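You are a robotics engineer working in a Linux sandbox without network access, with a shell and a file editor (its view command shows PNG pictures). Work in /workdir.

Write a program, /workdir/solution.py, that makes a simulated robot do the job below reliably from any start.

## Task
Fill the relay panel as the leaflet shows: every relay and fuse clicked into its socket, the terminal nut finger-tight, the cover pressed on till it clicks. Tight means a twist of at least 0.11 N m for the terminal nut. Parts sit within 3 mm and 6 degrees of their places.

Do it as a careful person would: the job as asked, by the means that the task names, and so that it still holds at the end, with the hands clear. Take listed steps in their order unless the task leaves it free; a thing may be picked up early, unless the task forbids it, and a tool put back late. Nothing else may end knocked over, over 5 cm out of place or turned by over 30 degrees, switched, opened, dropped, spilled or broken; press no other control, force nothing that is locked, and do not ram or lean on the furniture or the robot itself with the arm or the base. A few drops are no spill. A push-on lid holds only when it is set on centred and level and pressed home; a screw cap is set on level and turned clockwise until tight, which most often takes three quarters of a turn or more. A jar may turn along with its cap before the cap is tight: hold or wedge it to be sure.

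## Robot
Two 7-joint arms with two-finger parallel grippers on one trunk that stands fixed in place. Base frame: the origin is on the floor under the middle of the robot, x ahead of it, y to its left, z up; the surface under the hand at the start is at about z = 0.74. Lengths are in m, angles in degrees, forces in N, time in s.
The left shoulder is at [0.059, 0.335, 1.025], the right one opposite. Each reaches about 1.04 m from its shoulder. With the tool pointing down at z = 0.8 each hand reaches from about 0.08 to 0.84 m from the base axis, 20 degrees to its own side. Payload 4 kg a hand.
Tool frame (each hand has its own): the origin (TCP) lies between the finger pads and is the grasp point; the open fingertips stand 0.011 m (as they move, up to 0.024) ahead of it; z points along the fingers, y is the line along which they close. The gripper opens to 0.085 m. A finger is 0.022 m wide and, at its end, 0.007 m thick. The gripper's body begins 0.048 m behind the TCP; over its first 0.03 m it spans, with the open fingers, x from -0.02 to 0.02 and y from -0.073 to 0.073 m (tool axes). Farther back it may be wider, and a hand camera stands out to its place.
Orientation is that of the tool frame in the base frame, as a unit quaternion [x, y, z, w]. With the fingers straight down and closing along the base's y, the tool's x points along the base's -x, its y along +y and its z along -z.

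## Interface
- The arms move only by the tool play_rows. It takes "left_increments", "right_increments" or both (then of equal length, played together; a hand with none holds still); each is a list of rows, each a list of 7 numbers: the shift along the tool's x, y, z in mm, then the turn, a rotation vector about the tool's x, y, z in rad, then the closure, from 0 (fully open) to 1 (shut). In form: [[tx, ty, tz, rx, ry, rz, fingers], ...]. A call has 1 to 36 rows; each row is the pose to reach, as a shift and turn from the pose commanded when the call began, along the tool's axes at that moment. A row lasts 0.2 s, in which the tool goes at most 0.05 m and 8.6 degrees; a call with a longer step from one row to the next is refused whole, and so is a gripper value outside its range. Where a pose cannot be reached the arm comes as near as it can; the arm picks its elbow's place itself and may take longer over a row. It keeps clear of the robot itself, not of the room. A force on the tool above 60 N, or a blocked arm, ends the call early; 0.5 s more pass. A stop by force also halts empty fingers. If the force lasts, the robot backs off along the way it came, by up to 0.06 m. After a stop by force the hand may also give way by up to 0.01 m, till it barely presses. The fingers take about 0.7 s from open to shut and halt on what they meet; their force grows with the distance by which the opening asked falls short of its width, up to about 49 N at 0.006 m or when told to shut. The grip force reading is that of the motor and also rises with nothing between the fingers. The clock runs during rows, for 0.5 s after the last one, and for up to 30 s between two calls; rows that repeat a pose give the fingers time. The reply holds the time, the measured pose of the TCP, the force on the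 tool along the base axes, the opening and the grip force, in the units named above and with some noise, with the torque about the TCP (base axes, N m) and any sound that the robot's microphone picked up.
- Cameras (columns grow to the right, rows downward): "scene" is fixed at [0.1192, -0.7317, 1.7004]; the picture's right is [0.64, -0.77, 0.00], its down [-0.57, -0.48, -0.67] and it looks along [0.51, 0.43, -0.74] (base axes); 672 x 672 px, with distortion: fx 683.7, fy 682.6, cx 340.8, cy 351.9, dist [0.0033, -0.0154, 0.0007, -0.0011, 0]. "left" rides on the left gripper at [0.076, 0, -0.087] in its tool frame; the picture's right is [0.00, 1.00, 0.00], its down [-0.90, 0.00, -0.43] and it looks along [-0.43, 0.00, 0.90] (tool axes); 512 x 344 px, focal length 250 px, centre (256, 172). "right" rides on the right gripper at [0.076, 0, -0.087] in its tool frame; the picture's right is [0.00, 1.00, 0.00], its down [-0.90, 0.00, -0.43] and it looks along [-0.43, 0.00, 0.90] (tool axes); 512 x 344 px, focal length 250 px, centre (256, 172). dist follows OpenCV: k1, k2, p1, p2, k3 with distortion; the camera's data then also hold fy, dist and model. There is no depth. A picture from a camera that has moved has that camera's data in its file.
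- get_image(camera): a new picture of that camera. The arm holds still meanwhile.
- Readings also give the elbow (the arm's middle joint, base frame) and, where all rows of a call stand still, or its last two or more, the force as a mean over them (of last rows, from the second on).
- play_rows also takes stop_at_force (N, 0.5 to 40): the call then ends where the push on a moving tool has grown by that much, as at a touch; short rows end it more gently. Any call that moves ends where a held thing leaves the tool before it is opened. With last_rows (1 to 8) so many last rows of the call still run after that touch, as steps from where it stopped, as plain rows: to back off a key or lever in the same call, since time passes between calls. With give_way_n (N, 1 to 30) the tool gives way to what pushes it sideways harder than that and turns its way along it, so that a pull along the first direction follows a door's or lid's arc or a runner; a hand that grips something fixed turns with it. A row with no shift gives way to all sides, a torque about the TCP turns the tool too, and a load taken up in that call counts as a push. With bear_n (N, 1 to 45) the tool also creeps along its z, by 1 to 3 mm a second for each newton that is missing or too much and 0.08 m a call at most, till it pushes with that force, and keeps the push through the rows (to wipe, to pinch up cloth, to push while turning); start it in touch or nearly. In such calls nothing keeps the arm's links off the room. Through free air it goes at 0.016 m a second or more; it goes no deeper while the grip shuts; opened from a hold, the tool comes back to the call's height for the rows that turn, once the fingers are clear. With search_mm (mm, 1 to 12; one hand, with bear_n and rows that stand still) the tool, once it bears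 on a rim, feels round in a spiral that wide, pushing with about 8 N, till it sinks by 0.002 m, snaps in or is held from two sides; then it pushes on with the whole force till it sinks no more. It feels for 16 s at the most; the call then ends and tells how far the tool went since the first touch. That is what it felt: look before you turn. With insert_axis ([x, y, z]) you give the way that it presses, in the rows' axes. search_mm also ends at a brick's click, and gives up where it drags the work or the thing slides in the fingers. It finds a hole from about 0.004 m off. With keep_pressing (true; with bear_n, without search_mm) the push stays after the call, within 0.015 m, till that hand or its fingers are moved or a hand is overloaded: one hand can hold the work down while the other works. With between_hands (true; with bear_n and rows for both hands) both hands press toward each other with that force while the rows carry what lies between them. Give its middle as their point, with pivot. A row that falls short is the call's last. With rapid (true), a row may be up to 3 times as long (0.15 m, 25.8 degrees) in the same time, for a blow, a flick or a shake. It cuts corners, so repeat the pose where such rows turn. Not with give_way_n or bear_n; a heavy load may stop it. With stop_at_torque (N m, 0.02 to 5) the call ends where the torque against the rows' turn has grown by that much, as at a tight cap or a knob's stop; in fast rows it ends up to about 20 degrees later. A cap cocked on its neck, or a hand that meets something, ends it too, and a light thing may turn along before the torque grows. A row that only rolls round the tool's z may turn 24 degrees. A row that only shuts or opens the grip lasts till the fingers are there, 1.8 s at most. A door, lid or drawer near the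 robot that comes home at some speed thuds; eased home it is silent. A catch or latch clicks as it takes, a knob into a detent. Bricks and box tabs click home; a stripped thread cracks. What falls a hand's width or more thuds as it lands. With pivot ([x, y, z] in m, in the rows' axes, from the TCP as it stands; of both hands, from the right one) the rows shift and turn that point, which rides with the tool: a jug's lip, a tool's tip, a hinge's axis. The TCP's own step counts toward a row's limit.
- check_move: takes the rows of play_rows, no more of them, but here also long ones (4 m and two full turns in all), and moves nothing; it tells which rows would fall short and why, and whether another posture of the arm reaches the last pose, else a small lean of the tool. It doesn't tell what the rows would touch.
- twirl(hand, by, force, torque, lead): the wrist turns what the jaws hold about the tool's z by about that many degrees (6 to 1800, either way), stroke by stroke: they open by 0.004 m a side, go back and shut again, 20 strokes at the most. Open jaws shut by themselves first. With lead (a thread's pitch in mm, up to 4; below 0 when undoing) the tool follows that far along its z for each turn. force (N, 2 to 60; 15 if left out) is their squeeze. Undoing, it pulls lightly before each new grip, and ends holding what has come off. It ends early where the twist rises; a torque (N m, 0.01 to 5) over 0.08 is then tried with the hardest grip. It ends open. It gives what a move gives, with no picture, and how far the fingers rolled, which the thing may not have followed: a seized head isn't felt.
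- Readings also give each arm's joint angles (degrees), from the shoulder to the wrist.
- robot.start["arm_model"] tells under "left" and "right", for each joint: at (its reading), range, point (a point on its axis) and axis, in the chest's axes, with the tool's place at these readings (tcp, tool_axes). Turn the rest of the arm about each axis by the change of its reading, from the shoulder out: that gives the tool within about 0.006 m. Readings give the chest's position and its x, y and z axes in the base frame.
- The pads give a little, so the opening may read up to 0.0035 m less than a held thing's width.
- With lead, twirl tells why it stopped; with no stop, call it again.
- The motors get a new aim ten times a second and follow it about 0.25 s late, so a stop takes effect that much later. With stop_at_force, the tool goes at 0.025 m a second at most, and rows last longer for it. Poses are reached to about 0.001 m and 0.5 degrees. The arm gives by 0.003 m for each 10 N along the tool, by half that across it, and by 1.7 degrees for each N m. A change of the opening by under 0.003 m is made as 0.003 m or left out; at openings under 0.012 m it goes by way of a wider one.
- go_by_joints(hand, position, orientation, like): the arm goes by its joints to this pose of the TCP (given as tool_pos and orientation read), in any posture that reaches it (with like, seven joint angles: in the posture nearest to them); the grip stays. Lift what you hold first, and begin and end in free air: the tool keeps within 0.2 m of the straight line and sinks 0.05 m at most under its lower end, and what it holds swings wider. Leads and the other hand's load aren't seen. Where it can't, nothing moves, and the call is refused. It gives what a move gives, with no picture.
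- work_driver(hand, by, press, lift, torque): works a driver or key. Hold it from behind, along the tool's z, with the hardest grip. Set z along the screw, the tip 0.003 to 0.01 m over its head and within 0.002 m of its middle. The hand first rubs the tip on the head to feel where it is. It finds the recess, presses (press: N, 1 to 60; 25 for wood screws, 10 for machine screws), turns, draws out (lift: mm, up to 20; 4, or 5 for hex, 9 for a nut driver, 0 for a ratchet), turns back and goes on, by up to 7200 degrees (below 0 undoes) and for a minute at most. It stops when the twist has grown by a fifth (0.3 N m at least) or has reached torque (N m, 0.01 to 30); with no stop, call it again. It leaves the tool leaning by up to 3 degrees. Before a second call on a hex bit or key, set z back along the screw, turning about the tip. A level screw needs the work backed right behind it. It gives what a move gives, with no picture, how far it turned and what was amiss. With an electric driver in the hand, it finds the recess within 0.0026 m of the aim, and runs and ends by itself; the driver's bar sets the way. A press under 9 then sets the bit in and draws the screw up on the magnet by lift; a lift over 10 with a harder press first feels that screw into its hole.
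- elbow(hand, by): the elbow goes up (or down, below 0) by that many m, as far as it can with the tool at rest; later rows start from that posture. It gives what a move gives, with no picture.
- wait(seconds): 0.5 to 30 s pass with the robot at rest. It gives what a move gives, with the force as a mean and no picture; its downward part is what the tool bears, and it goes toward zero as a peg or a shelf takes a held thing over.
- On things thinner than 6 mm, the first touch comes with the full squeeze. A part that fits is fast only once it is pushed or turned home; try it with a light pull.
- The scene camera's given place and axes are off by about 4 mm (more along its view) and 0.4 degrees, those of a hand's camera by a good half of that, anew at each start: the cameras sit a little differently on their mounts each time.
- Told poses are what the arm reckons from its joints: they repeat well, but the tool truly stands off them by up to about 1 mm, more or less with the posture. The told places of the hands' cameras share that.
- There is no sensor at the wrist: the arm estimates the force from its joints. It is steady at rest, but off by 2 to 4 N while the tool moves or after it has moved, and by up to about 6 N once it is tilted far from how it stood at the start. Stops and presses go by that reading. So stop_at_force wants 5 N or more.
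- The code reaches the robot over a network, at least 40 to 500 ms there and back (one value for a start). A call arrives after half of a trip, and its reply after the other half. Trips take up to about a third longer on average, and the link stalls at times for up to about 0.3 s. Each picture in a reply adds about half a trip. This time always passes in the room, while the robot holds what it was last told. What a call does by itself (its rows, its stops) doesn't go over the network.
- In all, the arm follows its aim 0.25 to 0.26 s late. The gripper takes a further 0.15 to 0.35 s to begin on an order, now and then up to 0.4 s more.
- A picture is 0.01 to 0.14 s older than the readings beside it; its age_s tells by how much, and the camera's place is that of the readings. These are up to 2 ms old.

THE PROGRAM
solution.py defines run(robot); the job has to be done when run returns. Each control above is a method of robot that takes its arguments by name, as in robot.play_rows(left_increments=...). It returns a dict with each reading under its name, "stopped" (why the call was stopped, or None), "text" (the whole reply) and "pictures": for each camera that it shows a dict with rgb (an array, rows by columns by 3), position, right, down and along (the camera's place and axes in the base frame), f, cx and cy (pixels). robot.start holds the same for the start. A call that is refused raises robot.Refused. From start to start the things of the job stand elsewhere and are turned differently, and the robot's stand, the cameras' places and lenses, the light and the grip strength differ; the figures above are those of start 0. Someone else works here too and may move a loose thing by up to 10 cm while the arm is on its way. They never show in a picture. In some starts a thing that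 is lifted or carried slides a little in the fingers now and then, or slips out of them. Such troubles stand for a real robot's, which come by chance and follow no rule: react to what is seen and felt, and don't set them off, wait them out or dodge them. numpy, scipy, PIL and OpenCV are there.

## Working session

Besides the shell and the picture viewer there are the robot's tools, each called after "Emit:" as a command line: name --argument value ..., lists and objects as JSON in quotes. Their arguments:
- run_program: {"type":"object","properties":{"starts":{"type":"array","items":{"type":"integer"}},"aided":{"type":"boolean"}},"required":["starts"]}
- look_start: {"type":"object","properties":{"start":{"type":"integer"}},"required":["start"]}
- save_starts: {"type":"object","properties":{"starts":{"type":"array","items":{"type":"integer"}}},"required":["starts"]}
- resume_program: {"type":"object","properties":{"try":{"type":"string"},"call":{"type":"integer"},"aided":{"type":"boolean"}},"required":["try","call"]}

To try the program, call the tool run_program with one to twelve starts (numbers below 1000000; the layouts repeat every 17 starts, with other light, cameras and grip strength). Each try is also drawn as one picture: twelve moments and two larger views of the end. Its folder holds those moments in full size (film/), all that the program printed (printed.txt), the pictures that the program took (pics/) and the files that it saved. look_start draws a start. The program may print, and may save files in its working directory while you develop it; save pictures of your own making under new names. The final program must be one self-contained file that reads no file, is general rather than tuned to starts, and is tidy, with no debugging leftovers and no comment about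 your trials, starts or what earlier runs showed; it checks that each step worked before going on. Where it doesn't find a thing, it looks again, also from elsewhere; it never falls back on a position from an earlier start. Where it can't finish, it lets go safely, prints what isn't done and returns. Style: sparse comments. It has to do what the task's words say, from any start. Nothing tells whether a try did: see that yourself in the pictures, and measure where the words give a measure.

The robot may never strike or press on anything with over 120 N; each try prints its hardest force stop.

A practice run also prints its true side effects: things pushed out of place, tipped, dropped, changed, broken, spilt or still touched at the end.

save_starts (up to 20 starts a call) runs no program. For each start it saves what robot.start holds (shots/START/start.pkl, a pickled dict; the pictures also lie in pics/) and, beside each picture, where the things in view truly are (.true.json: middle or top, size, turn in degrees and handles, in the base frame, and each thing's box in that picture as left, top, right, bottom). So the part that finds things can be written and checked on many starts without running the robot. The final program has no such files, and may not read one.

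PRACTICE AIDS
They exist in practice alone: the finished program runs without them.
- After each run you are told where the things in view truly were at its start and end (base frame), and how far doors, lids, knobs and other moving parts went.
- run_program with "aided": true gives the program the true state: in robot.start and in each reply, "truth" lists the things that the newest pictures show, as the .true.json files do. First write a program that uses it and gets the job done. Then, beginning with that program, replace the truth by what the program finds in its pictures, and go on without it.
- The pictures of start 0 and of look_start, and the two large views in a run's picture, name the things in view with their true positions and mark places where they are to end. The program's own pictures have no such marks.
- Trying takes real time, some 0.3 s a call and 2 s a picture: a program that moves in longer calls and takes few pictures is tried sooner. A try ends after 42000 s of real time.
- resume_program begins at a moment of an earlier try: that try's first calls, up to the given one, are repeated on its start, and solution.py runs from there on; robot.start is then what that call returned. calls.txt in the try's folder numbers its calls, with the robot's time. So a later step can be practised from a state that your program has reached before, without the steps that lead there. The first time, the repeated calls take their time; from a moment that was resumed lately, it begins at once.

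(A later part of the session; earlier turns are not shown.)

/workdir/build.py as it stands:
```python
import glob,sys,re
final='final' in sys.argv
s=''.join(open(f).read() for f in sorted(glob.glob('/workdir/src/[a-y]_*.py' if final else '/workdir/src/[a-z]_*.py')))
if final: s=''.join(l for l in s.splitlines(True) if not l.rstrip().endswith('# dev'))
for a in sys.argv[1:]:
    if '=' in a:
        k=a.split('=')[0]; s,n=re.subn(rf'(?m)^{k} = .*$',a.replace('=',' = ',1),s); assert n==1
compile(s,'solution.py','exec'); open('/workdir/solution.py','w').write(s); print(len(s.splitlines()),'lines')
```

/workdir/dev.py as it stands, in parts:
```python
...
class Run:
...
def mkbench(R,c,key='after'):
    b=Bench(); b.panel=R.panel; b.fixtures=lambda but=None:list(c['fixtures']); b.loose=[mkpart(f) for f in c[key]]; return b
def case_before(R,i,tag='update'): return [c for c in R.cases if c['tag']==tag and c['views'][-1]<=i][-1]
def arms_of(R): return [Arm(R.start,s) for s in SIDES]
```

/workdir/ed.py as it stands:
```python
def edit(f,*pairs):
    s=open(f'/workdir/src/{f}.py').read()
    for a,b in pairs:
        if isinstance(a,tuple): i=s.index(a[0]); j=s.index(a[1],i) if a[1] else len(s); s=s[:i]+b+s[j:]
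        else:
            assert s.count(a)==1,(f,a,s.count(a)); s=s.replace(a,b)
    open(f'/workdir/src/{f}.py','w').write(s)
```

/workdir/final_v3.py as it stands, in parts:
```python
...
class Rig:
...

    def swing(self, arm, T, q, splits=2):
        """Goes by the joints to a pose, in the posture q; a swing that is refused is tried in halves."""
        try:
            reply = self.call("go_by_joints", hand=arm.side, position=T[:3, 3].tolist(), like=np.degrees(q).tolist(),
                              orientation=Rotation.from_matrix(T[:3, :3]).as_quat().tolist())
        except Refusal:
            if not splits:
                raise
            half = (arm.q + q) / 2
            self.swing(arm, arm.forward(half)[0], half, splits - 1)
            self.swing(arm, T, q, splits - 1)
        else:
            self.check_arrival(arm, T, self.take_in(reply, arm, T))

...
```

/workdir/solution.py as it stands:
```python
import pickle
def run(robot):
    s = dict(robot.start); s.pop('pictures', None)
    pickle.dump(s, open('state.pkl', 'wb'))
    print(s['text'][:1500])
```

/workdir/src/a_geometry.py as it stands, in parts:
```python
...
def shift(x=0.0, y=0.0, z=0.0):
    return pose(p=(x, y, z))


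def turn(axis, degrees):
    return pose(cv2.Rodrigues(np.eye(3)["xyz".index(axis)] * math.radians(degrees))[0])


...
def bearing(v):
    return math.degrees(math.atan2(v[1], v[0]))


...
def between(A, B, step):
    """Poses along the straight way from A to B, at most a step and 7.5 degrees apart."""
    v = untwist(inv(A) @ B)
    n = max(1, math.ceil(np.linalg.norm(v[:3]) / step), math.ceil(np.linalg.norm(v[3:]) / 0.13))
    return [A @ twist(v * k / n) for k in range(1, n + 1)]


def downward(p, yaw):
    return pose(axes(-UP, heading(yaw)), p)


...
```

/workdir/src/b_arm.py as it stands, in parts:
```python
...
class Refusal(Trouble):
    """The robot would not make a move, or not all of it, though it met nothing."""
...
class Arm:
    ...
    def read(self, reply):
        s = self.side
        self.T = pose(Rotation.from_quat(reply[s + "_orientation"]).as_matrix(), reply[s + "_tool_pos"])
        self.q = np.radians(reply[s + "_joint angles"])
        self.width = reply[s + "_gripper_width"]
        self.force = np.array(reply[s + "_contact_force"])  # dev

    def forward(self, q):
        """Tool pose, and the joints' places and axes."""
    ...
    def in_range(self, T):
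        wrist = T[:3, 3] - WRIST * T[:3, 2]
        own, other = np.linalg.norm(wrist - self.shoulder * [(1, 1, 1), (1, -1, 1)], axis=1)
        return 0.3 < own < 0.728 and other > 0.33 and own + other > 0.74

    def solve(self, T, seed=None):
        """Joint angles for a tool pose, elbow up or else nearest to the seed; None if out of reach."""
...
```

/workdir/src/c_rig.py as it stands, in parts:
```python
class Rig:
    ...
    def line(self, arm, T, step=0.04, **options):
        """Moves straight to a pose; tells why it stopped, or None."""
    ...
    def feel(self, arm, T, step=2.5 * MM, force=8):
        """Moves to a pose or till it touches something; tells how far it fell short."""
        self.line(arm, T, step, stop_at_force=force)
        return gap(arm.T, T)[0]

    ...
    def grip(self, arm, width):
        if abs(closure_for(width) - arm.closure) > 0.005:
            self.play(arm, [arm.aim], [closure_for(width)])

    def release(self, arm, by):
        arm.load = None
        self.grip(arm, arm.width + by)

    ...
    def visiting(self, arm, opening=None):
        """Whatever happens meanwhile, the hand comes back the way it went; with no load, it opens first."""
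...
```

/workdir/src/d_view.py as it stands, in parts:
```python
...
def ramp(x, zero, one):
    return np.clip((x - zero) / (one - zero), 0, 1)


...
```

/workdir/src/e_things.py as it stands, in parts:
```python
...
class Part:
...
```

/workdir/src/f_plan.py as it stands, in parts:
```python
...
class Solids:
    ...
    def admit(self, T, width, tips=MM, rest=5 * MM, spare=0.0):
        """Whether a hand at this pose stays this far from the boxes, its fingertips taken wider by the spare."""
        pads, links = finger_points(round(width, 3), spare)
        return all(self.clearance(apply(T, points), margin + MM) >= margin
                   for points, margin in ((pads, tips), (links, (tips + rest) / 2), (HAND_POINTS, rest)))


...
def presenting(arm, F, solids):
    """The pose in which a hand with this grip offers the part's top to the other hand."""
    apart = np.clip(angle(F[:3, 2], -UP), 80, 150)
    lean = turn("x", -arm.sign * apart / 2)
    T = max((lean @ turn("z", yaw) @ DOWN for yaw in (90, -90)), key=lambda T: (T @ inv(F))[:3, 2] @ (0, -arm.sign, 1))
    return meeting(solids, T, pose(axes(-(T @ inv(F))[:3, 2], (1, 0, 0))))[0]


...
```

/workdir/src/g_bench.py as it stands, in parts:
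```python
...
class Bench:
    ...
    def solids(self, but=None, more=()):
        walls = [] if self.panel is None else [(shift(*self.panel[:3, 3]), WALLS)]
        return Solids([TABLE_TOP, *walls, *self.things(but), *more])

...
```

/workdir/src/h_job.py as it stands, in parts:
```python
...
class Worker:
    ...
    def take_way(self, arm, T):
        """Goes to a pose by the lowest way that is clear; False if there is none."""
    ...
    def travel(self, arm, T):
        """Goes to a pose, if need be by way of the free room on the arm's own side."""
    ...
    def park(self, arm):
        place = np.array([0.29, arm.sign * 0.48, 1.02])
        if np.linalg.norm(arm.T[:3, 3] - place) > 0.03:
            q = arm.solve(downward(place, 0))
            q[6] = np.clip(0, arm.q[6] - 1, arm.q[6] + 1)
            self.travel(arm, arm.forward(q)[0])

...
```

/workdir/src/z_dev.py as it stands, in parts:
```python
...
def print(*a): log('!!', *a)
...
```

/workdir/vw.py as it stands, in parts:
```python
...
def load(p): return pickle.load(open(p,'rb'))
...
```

```bash
cd /workdir && sed -n 300,345p src/f_plan.py; cat ed.py; cat t6.py | head -60
```

```text
    return sum(np.linalg.norm(A[:3, 3] - T[:3, 3]) < 0.02 and abs(np.sum(A[:3, 1:3] * T[:3, 1:3], 0)).min() > 0.94
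               for A in poses)


def choose_grip(arms, part, seat, solids, failed=(), lane=0):
    """The best grip on a loose part on its way to a seat (None: just out of the way), or None."""
    kind, extra = part.kind, {}
    from_top = list(top_grips(kind, {FUSE: (0, 180), RELAY: (0, 90, 180, 270), NUT: range(0, 360, 45)}[kind]))
    for arm in arms:
        seats = (g.cost for g in from_top if seat is not None and seating(arm, g.F, g.width, seat, solids) is not None)
        extra[arm] = min(next(seats, np.inf), 9)
    options, sideways = [], [*side_grips(part), *pinches(part, lane)]
    for arm, other in (arms, arms[::-1]):
        far = np.linalg.norm((part.at - arm.shoulder)[:2]) + 30 * max(0.0, -arm.sign * part.at[1] - 0.2)
        for grip in sideways:
            options.append(replace(grip, purpose="move", arm=arm, cost=grip.cost + far + 4.5))
            if grip.purpose == "pass" and extra[other] < 9:
                options.append(replace(grip, arm=arm, cost=grip.cost + far + extra[other]))
        if extra[arm] < 9 and part.T[2, 2] > 0.6:
            options += [replace(grip, arm=arm, cost=grip.cost + far) for grip in from_top]
    for grip in options:
        T = part.T @ grip.F
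        grip.cost += 0.07 * (3 - np.sum(grip.arm.aim[:3, :3] * T[:3, :3]))
        grip.cost += 2 * times_tried(T, failed)
    best = None
    for grip in sorted(options, key=lambda grip: grip.cost):
        if best and grip.cost >= best.cost:
            break
        if not reachable(grip, part, grip.arm, solids) or (best and grip.cost >= best.cost):
            continue
        if grip.purpose == "seat" and kind is not NUT and seating(grip.arm, grip.F, grip.width, seat, solids) is None:
            continue
        if grip.purpose == "pass":
            T = presenting(grip.arm, grip.F, solids)
            held = replace(part, T=T @ inv(grip.F) @ shift(z=-2 * MM))
            if grip.arm.solve(T) is None or not taking(arms[arms[0] is grip.arm], held, (T, grip.width), seat, solids):
                continue
        best = grip
    return best


def pulls(part, things, yaw):
    """Shifts that slide a part to a place with more room or nearer to the robot, the best first."""
    points, options = apply(part.T, part.kind.skin) + 3 * MM * UP, []
    least = min(things.clearance(points), 0) - 2 * MM
    for direction, length in itertools.product(range(0, 360, 30), (0.014, 0.025, 0.045, 0.08, 0.13)):
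def edit(f,*pairs):
    s=open(f'/workdir/src/{f}.py').read()
    for a,b in pairs:
        if isinstance(a,tuple): i=s.index(a[0]); j=s.index(a[1],i) if a[1] else len(s); s=s[:i]+b+s[j:]
        else:
            assert s.count(a)==1,(f,a,s.count(a)); s=s.replace(a,b)
    open(f'/workdir/src/{f}.py','w').write(s)
from dev import *
for name,i in (('022_start11',1422),('022_start13',1800),('022_start13',1733),('022_start11',1373)):
    R=Run(name); c=case_before(R,i); b=mkbench(R,c); arms=arms_of(R); p=b.loose[0]
    J=Job.__new__(Job); J.bench=b; J.rig=type('R',(),dict(arms=arms)); J.failed=[]; J.dragged=[]
    g=J.plan(p,R.panel@STEPS[3][0][2])
    print(name,g and (g.arm.side,g.purpose,round(g.cost,1),g.pull,round(g.width*1e3),round(g.opening*1e3),np.round(apply(inv(R.panel),apply(p.T@g.F,(0,0,tip(g.width))))*1e3),np.round(g.F[:3,1],2)))
    if g and g.pull is None:
        g.arm.load=replace(p,T=inv(g.F)); g.arm.span=.019; print(resting(g.arm,np.array([.45,0,TABLE]),b.solids(p))[:3].round(2).tolist())
```

```bash
cd /workdir && python - <<'E'
import pickle, glob, numpy as np, os
n=0; flipped=[]; small=0; tot=0
for f in sorted(glob.glob('runs/0[23]*/record.pkl')):
    start,L=pickle.load(open(f,'rb')); n+=1
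    worst=None; near=0
    for i,(name,kw,r) in enumerate(L):
        if isinstance(r,str) or name=='get_image': continue
        for s in ('left','right'):
            q=r.get(s+'_joint angles')
            if q is None: continue
            if name=='go_by_joints' and kw['hand']==s:
                tot+=1; small+=abs(q[5])<15
            if q[5]<0 and (worst is None or abs(q[4])>abs(worst[1][4])): worst=(i,q,s)
    if worst: print(f.split('/')[1],worst)
print(n,tot,small)
E
```

```text
021_start15 (1141, [8.7, 44.0, -26.0, 121.4, 16.3, -9.7, 22.8], 'left')
021_start8 (780, [-9.4, 27.5, -8.9, 126.3, -24.5, -1.5, -137.5], 'left')
021_start9 (580, [15.7, 50.6, -26.8, 125.3, 4.6, -26.5, 31.6], 'left')
022_start9 (1650, [-3.6, 51.5, -33.1, 133.7, 22.6, -35.2, -148.8], 'right')
023_start16 (294, [42.8, 43.9, -22.4, 106.9, -3.0, -2.5, -153.6], 'left')
023_start3 (188, [17.0, 33.1, -32.2, 126.6, -5.9, -12.6, 30.9], 'left')
024_start14 (1686, [-18.5, 64.7, -54.5, 119.1, -41.5, -5.3, -60.4], 'left')
024_start9 (1151, [23.5, 38.8, -7.1, 126.0, 64.8, -9.3, -31.9], 'left')
026_start115 (194, [6.0, 38.3, -15.4, 118.2, 37.4, -2.3, -147.3], 'left')
033_start117 (437, [-34.1, 37.5, -52.0, 127.8, -55.0, -9.0, -88.1], 'left')
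033_start151 (601, [-19.2, 34.9, -52.1, 127.8, 36.8, -11.1, 7.9], 'left')
035_start313 (202, [64.0, 32.7, 45.9, 106.9, 144.3, -34.0, 105.6], 'left')
59 12351 18
```

```bash
cd /workdir && python - <<'E'
from ed import edit
edit('f_plan',
('''def joint_path(arm, start, end):
    """The poses of a move by the joints, or None if it sags or strays."""''',
'''def joint_path(arm, start, end, stray):
    """The poses of a move by the joints, or None if it sags, or strays farther than this from the straight line."""'''),
('''axis=1).max() > 0.18''','''axis=1).max() > stray'''),
('''            grip.arm, grip.opening, grip.cost = arm, opening, grip.cost + cost
''','''            straight_wrist = ramp(math.degrees(q[5]), 22, 10)
            grip.arm, grip.opening, grip.cost = arm, opening, grip.cost + cost + 2 * straight_wrist
'''))
edit('h_job',
('''    def take_way(self, arm, T):''','''    def take_way(self, arm, T, stray):'''),
('''joint_path(arm, q0, q1)''','''joint_path(arm, q0, q1, stray)'''),
(('''        """Goes to a pose, if need be by way''','''        raise Barred'''),
'''        """Goes to a pose, if need be by way of the free room on the arm's own side, and at last in wide swings."""
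        vias = [downward((0.44, arm.sign * 0.25, height), bearing(T[:3, 0]) + yaw)
                for yaw in (0, 90, -90) for height in ((0.88, 1.0) if arm.load else (1.0,))]
        for stray in (0.18, 0.45):
            if self.take_way(arm, T, stray):
                return
            for via in vias:
                if arm.solve(via) is not None and self.take_way(arm, via, stray) and self.take_way(arm, T, stray):
                    return
'''))
edit('i_steps',
('''                    rig.lost = replace(arm.load, T=arm.T @ arm.load.T)
                    rig.release(arm, 5 * MM)
''','''                    self.let_go(arm)
'''),
('''    def locate(self, kind, colour):''','''    def let_go(self, arm):
        """Sets the load on whatever is right under it; it has then to be found anew."""
        rig = self.rig
        with rig.visiting(arm):
            rig.feel(arm, shift(z=TABLE - arm.aim[2, 3]) @ arm.aim, 4 * MM, 6)
            rig.lost = replace(arm.load, T=arm.T @ arm.load.T)
            rig.release(arm, 5 * MM)

    def locate(self, kind, colour):'''))
E
python build.py final; awk 'length>120' solution.py; cat dev.py | head -70
```

```text
2261 lines
import glob, pickle, time, sys
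from vw import sheet, crop, load
exec(''.join(open(f).read() for f in sorted(glob.glob('/workdir/src/[a-y]_*.py'))))
np.set_printoptions(suppress=True,linewidth=200,precision=3); cv2.setNumThreads(1)
def mkviews(S,grey=None):
    if grey is None: grey={c:Camera(table_colour([p for p in S if p['cam']==c])) for c in SIDES}
    V=[]
    for p in S:
        v=View(p,grey[p['cam']]); v.raw=p['rgb']; v.cam=p['cam']
        for side in SIDES:
            v.block(p['T'][side],[grown(b,MM) for b in finger_boxes(p['width'][side])]+(HAND_BOXES[:1] if side==p['cam'] else HAND_BOXES))
        V.append(v)
    return V
def truths(S):
    out={}
    for p in S:
        for t in p['truth'] or []:
            out[(t['name'],*np.round(t['centre'][:2],2))]=t
    o=[]
    for t in out.values():
        if not any(u['name']==t['name'] and np.linalg.norm(np.subtract(u['centre'],t['centre']))<.006 for u in o): o.append(t)
    return o
def drawshape(v,shape,T,r=None,s=None,col=(0,255,255),im=None):
    P=apply(T,shape.points); eye=apply(inv(T),v.eye)[None]
    vis=((eye@shape.one.T>(shape.one*shape.points).sum(1))|(eye@shape.two.T>(shape.two*shape.points).sum(1)))[0]
    vis[shape.wire]=~hidden(shape.points[shape.wire],eye,shape.core)[0]
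    c,d=v.project(apply(T,shape.middle))
    if r is None: c,r,s=np.array([256,172.]),np.array([256,172]),s or 1
    else: r=r*v.f/d; s=s/(2*r)
    if im is None: im=crop(v.raw,c,r,s*1.0001)
    for p,a,l in zip(P[vis],shape.along[vis]@T[:3,:3].T,shape.length[vis]):
        U,d=v.project(np.array([p-a*l*.25,p+a*l*.25]))
        if d.min()<.02: continue
        U=np.clip((U-c+r)*s*16,-1e6,1e6).astype(int)
        cv2.line(im,tuple(U[0]),tuple(U[1]),col,1,cv2.LINE_AA,4)
    return im
def tname(t): return ('red',NUT) if 'nut' in t['name'] else (t['name'].split()[0],RELAY if 'relay' in t['name'] else FUSE)
def tparts(S): return [t for t in truths(S) if not any(k in t['name'] for k in('cover','leaf','holder'))]
def tcentre(p): return apply(p.T,[0,0,{RELAY:.007,FUSE:.0055,NUT:.0095,COVER:.0385}[p.kind]])

KIND={k.name:k for k in (RELAY,FUSE,NUT,COVER)}
def mkpart(f): return Part(KIND[f[0]],f[1],f[2].copy())
class Run:
    def __init__(s,name):
        s.d='/workdir/runs/'+name; s.start,s.L=load(s.d+'/record.pkl'); c=load(s.d+'/cases.pkl'); s.cases=c['cases']; s.panel=c['panel']
        s.cams={k:Camera(**v) for k,v in c['cams'].items()}
    def state(s,i):
        r=next(e[2] for e in s.L[i-1::-1] if e[0]!='get_image' and not isinstance(e[2],str))
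        return {h:(pose(Rotation.from_quat(r[h+'_orientation']).as_matrix(),r[h+'_tool_pos']),r[h+'_gripper_width']) for h in SIDES}
    def rgb(s,i):
        P=sorted(glob.glob(s.d+'/pics/*.png'),key=lambda f:int(f.split('/')[-1].split('_')[0]))[3:]
        return cv2.imread(P[sum(e[0]=='get_image' for e in s.L[:i])-1])[...,::-1].copy()
    def view(s,i,holder=None,fixtures=(),grow=MM):
        _,kw,r=s.L[i-1]; c=kw['camera']; p=dict(r['pictures'][c],rgb=s.rgb(i)); v=View(p,s.cams[c]); v.raw=p['rgb']; v.truth=r.get('truth'); v.cam=c; v.hands=st=s.state(i)
        for h in SIDES: v.block(st[h][0],[grown(b,grow) for b in finger_boxes(st[h][1])]+HAND_BOXES[:1 if h==c else None])
        for T,b in fixtures: v.block(T,b)
        if holder: v.told=inv(st[holder][0])@v.told
        return v
def truth_of(views,part,T):
    c=tcentre(replace(part,T=T))
    ts=[t for v in views for t in v.truth or [] if part.kind.name in t['name'] and (part.kind in (NUT,COVER) or part.colour in t['name'])]
    t=min(ts[::-1],key=lambda t:np.linalg.norm(c-t['centre'])) if ts else None
    return t
def mkbench(R,c,key='after'):
    b=Bench(); b.panel=R.panel; b.fixtures=lambda but=None:list(c['fixtures']); b.loose=[mkpart(f) for f in c[key]]; return b
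def case_before(R,i,tag='update'): return [c for c in R.cases if c['tag']==tag and c['views'][-1]<=i][-1]
def arms_of(R): return [Arm(R.start,s) for s in SIDES]
```

```bash
cd /workdir && cat > t7.py <<'E'
from dev import *
R=Run('035_start313'); c=case_before(R,213); b=mkbench(R,c)
pickle.dump((R.panel,c['fixtures']),open('/workdir/bench313.pkl','wb'))
Worker.note=lambda s,**k:None
class K(Rig):
    def __init__(s): s.arms=arms_of(R); s.log=[]
    def put(s,arm,q): arm.q=np.array(q); arm.T=arm.forward(arm.q)[0]; arm.aim=arm.T.copy()
    def move(s,arm,T,step=0):
        q=arm.q
        for P in between(arm.aim,T,.01):
            q=arm.solve(P,q)
            if q is None: raise Refusal('x')
        s.put(arm,q); s.log.append('m')
    def swing(s,arm,T,q): s.put(arm,q); s.log.append('s')
def job():
    J=Worker.__new__(Worker); J.rig=K(); J.bench=b
    for a in J.rig.arms: a.width=.033
    J.rig.put(J.rig.arms[1],np.radians([-57.6,-2,-23.2,113.4,-.9,68.3,0])); return J
for q in ([53.2,18.1,54.5,100.9,164.4,-68.9,95.5],[52.7,24.5,37.8,123.6,139.5,-20.9,121.3],[64.0,32.7,45.9,106.9,144.3,-34.0,105.6]):
  for name,T in (('park',None),('station',presenting(arms_of(R)[0],turn('y',90)@DOWN,b.solids())),('pick',downward((.6,.3,.84),20))):
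    J=job(); a=J.rig.arms[0]; J.rig.put(a,np.radians(q)); t=time.time()
    try: J.park(a) if T is None else J.travel(a,T); print(name,J.rig.log,np.degrees(a.q).round(),round(time.time()-t,1))
    except Trouble as x: print(name,x)
rng=np.random.default_rng(0); ok=bad=0
for k in range(4000):
    J=job(); a=J.rig.arms[0]
    q=np.radians([rng.uniform(-40,70),rng.uniform(15,55),rng.uniform(-50,60),rng.uniform(80,135),rng.uniform(-168,168),rng.uniform(-80,10),rng.uniform(-168,168)])
    J.rig.put(a,q); p=a.T[:3,3]
    if not(.35<p[0]<.8 and -.15<p[1]<.5 and .82<p[2]<1.0 and a.T[2,2]<-.6 and a.in_range(a.T) and J.solids(a).admit(a.T,.033,.02,.02)): continue
    try: J.park(a); ok+=1
    except Trouble as x: bad+=1; print(np.degrees(q).round(),p,x,J.rig.log)
print(ok,bad)
E
timeout 550 python t7.py
```

```text
park ['m', 'm', 's', 'm'] [-65.  -2. -30. 113.  -1.  68.  38.] 0.2
station ['m', 's', 'm', 'm', 's', 'm'] [ -7.  48. -30. 113. -62.  25. 135.] 0.2
pick ['m', 'm', 's', 'm'] [-13.  47. -30.  82.  26.  58. -42.] 0.1
park ['m', 'm', 's', 'm'] [-65.  -2. -30. 113.  -1.  68.  64.] 0.2
station ['m', 's', 'm', 'm', 's', 'm'] [ -7.  48. -30. 113. -62.  25. 135.] 0.2
pick ['m', 's', 'm'] [-13.  47. -30.  82.  26.  58. -42.] 0.0
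park ['m', 's', 'm'] [-65.  -2. -30. 113.  -1.  68.  48.] 0.2
station ['m', 's', 'm', 'm', 's', 'm'] [ -7.  48. -30. 113. -62.  25. 135.] 0.2
pick ['m', 's', 'm'] [-13.  47. -30.  82.  26.  58. -42.] 0.2
521 0
```

```bash
cd /workdir && python build.py final && python - <<'E'
import pickle, numpy as np
panel,fx=pickle.load(open('bench313.pkl','rb'))
s=open('solution.py').read()
s+=f'''

def run(robot):
    from numpy import array
    J = Job(robot); b = J.bench; b.panel = {panel!r}
    b.fixtures = lambda but=None: {list(fx)!r}
    a = J.rig.arms[0]; a.closure = 1.0; a.span = a.width
    print(a.width, np.degrees(a.q), a.T[:3, 3])
    a.load = Part(RELAY, "black", inv(shift(*RELAY.middle) @ turn("y", 90) @ DOWN @ shift(z=6 * MM - tip(0.028))))
    call = J.rig.call
    def traced(name, **k):
        try: r = call(name, **k)
        except Refusal as x: print('refused', str(x)[:150]); raise
        print(name, r['left_tool_pos'], r['left_joint angles'], r['left_gripper_width'], (r['stopped'] or '')[:60], [l for l in r['text'].splitlines() if l.startswith('heard')]); return r
    J.rig.call = traced
    J.go(a, presenting(a, inv(a.load.T), b.solids()))
    J.go(a, downward((0.42, 0.2, 1.0), 0))
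    J.let_go(a)
    J.park(a)
'''
open('solution.py','w').write(s)
E
```

```text
2261 lines
```

Emit:
resume_program --try "034_start313" --call 206

```text
start 313: the program ran to its end; ended at 498 s after 18 calls; force stops 0; side effects: none; picture: runs/037_start313/film.png
truly, at the start (base frame, m): grey panel relay middle [0.671, 0.371, 0.754], turned 59.0 degrees; black panel relay middle [0.524, 0.376, 0.754], turned -28.0 degrees; purple panel relay middle [0.732, 0.098, 0.754], turned 111.0 degrees; black panel relay middle [0.508, 0.152, 0.758], turned 164.0 degrees; grey panel relay middle [0.764, 0.313, 0.754], turned -74.0 degrees; green thirty amp fuse middle [0.866, 0.173, 0.744], turned 48.0 degrees; blue sixty amp fuse middle [0.361, 0.112, 0.744], turned -122.0 degrees; yellow twenty amp fuse middle [0.701, 0.174, 0.75], turned 104.0 degrees; red fifty amp fuse middle [0.505, -0.089, 0.744], turned -71.0 degrees; orange forty amp fuse middle [0.696, 0.232, 0.751], turned -94.0 degrees; red fifty amp fuse middle [0.76, -0.043, 0.744], turned -115.0 degrees; yellow twenty amp fuse middle [0.466, 0.291, 0.744], turned -154.0 degrees; orange forty amp fuse middle [0.428, -0.015, 0.744], turned -86.0 degrees; green thirty amp fuse middle [0.759, 0.201, 0.744], turned 66.0 degrees; blue sixty amp fuse middle [0.476, -0.008, 0.744], turned 132.0 degrees; terminal nut middle [0.744, -0.26, 0.749], turned 151.0 degrees
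truly, at the end (base frame, m): grey panel relay middle [0.666, -0.004, 0.791], turned 90.0 degrees; black panel relay middle [0.666, -0.049, 0.79], turned 90.0 degrees; purple panel relay middle [0.666, -0.096, 0.79], turned 90.0 degrees; black panel relay middle [0.42, 0.199, 0.754], turned 0.0 degrees; grey panel relay middle [0.764, 0.313, 0.754], turned -74.0 degrees; green thirty amp fuse middle [0.866, 0.173, 0.744], turned 48.0 degrees; blue sixty amp fuse middle [0.361, 0.112, 0.744], turned -122.0 degrees; yellow twenty amp fuse middle [0.701, 0.174, 0.75], turned 104.0 degrees; red fifty amp fuse middle [0.505, -0.089, 0.744], turned -71.0 degrees; orange forty amp fuse middle [0.696, 0.232, 0.751], turned -94.0 degrees; red fifty amp fuse middle [0.76, -0.043, 0.744], turned -115.0 degrees; yellow twenty amp fuse middle [0.466, 0.291, 0.744], turned -154.0 degrees; orange forty amp fuse middle [0.428, -0.015, 0.744], turned -86.0 degrees; green thirty amp fuse middle [0.759, 0.201, 0.744], turned 66.0 degrees; blue sixty amp fuse middle [0.476, -0.008, 0.744], turned 132.0 degrees; terminal nut middle [0.744, -0.26, 0.749], turned 151.0 degrees
0.028 [ 53.2  18.1  54.5 100.9 164.4 -68.9  95.5] [0.4405 0.2497 0.9996]
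refused go_by_joints was refused: it found no way there; nothing moved
refused go_by_joints was refused: it found no way there; nothing moved
go_by_joints [0.5853, 0.1171, 1.0092] [37.3, 20.3, 33.3, 103.2, 128.0, -40.1, 86.5] 0.028  []
go_by_joints [0.6856, 0.1562, 1.0286] [20.8, 22.3, 11.2, 105.9, 91.6, -10.3, 77.7] 0.028  []
refused go_by_joints was refused: it found no way there; nothing moved
refused go_by_joints was refused: it found no way there; nothing moved
refused go_by_joints was refused: it found no way there; nothing moved
refused go_by_joints was refused: it found no way there; nothing moved
go_by_joints [0.6862, 0.2144, 1.0005] [12.9, 23.5, 0.5, 107.1, 74.0, 4.4, 72.8] 0.028  []
go_by_joints [0.6406, 0.2622, 0.9517] [5.8, 24.4, -8.9, 108.4, 54.3, 18.4, 69.3] 0.028  []
go_by_joints [0.4398, 0.2502, 0.8799] [-9.7, 26.5, -29.3, 110.8, 17.5, 47.1, 60.9] 0.028  []
go_by_joints [0.4599, 0.0139, 0.8236] [-7.7, 48.5, -31.6, 112.7, -59.6, 24.0, 133.0] 0.028  []
go_by_joints [0.4204, 0.1997, 0.9999] [-2.4, 15.3, -28.2, 99.6, 7.9, 67.0, -28.2] 0.028  []
play_rows [0.4205, 0.1997, 0.8798] [1.7, 25.0, -24.3, 112.0, 14.2, 45.9, -34.0] 0.028  []
play_rows [0.4196, 0.1992, 0.7715] [7.6, 37.7, -17.1, 118.0, 23.1, 27.6, -42.2] 0.028 stopped in row 29 (left hand): the force on the tool changed []
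play_rows [0.4199, 0.1992, 0.7715] [7.6, 37.7, -17.1, 118.0, 23.1, 27.5, -42.2] 0.0328  []
play_rows [0.4205, 0.2016, 1.0006] [-1.8, 14.9, -27.0, 99.8, 7.4, 67.0, -27.4] 0.0328  []
go_by_joints [0.2899, 0.4799, 1.02] [-52.5, -2.1, -18.5, 113.6, -0.5, 68.3, -0.7] 0.0328  []
```

```bash
cd /workdir && python - <<'E'
from ed import edit
edit('b_arm' if 'def swing' in open('/workdir/src/b_arm.py').read() else 'c_rig', ('def swing(self, arm, T, q, splits=2):','def swing(self, arm, T, q, splits=3):'))
E
python build.py final && cp solution.py final_v4.py && awk 'length>120' solution.py | wc -l; diff final_v3.py final_v4.py; python -c "import solution"; grep -n "# dev\|self.note\|truth\|pickle" solution.py
```

```text
2261 lines
0
362c362
<     def swing(self, arm, T, q, splits=2):
---
>     def swing(self, arm, T, q, splits=3):
1095,1096c1095,1096
< def joint_path(arm, start, end):
<     """The poses of a move by the joints, or None if it sags or strays."""
---
> def joint_path(arm, start, end, stray):
>     """The poses of a move by the joints, or None if it sags, or strays farther than this from the straight line."""
1100c1100
<     strays = np.linalg.norm(places - np.linspace(places[0], places[-1], count + 1), axis=1).max() > 0.18
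---
>     strays = np.linalg.norm(places - np.linspace(places[0], places[-1], count + 1), axis=1).max() > stray
1329c1329,1330
<             grip.arm, grip.opening, grip.cost = arm, opening, grip.cost + cost
---
>             straight_wrist = ramp(math.degrees(q[5]), 22, 10)
>             grip.arm, grip.opening, grip.cost = arm, opening, grip.cost + cost + 2 * straight_wrist
1634c1635
<     def take_way(self, arm, T):
---
>     def take_way(self, arm, T, stray):
1648c1649
<             path = q0 is not None and q1 is not None and joint_path(arm, q0, q1)
---
>             path = q0 is not None and q1 is not None and joint_path(arm, q0, q1, stray)
1660,1665c1661,1665
<         """Goes to a pose, if need be by way of the free room on the arm's own side."""
<         if self.take_way(arm, T):
<             return
<         for yaw, height in itertools.product((0, 90, -90), (0.88, 1.0) if arm.load else (1.0,)):
<             via = downward((0.44, arm.sign * 0.25, height), bearing(T[:3, 0]) + yaw)
<             if arm.solve(via) is not None and self.take_way(arm, via) and self.take_way(arm, T):
---
>         """Goes to a pose, if need be by way of the free room on the arm's own side, and at last in wide swings."""
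>         vias = [downward((0.44, arm.sign * 0.25, height), bearing(T[:3, 0]) + yaw)
>                 for yaw in (0, 90, -90) for height in ((0.88, 1.0) if arm.load else (1.0,))]
>         for stray in (0.18, 0.45):
>             if self.take_way(arm, T, stray):
1666a1667,1669
>             for via in vias:
>                 if arm.solve(via) is not None and self.take_way(arm, via, stray) and self.take_way(arm, T, stray):
>                     return
1944a1948,1955
>     def let_go(self, arm):
>         """Sets the load on whatever is right under it; it has then to be found anew."""
>         rig = self.rig
>         with rig.visiting(arm):
>             rig.feel(arm, shift(z=TABLE - arm.aim[2, 3]) @ arm.aim, 4 * MM, 6)
>             rig.lost = replace(arm.load, T=arm.T @ arm.load.T)
>             rig.release(arm, 5 * MM)
> 
2203,2204c2214
<                     rig.lost = replace(arm.load, T=arm.T @ arm.load.T)
<                     rig.release(arm, 5 * MM)
---
>                     self.let_go(arm)
```

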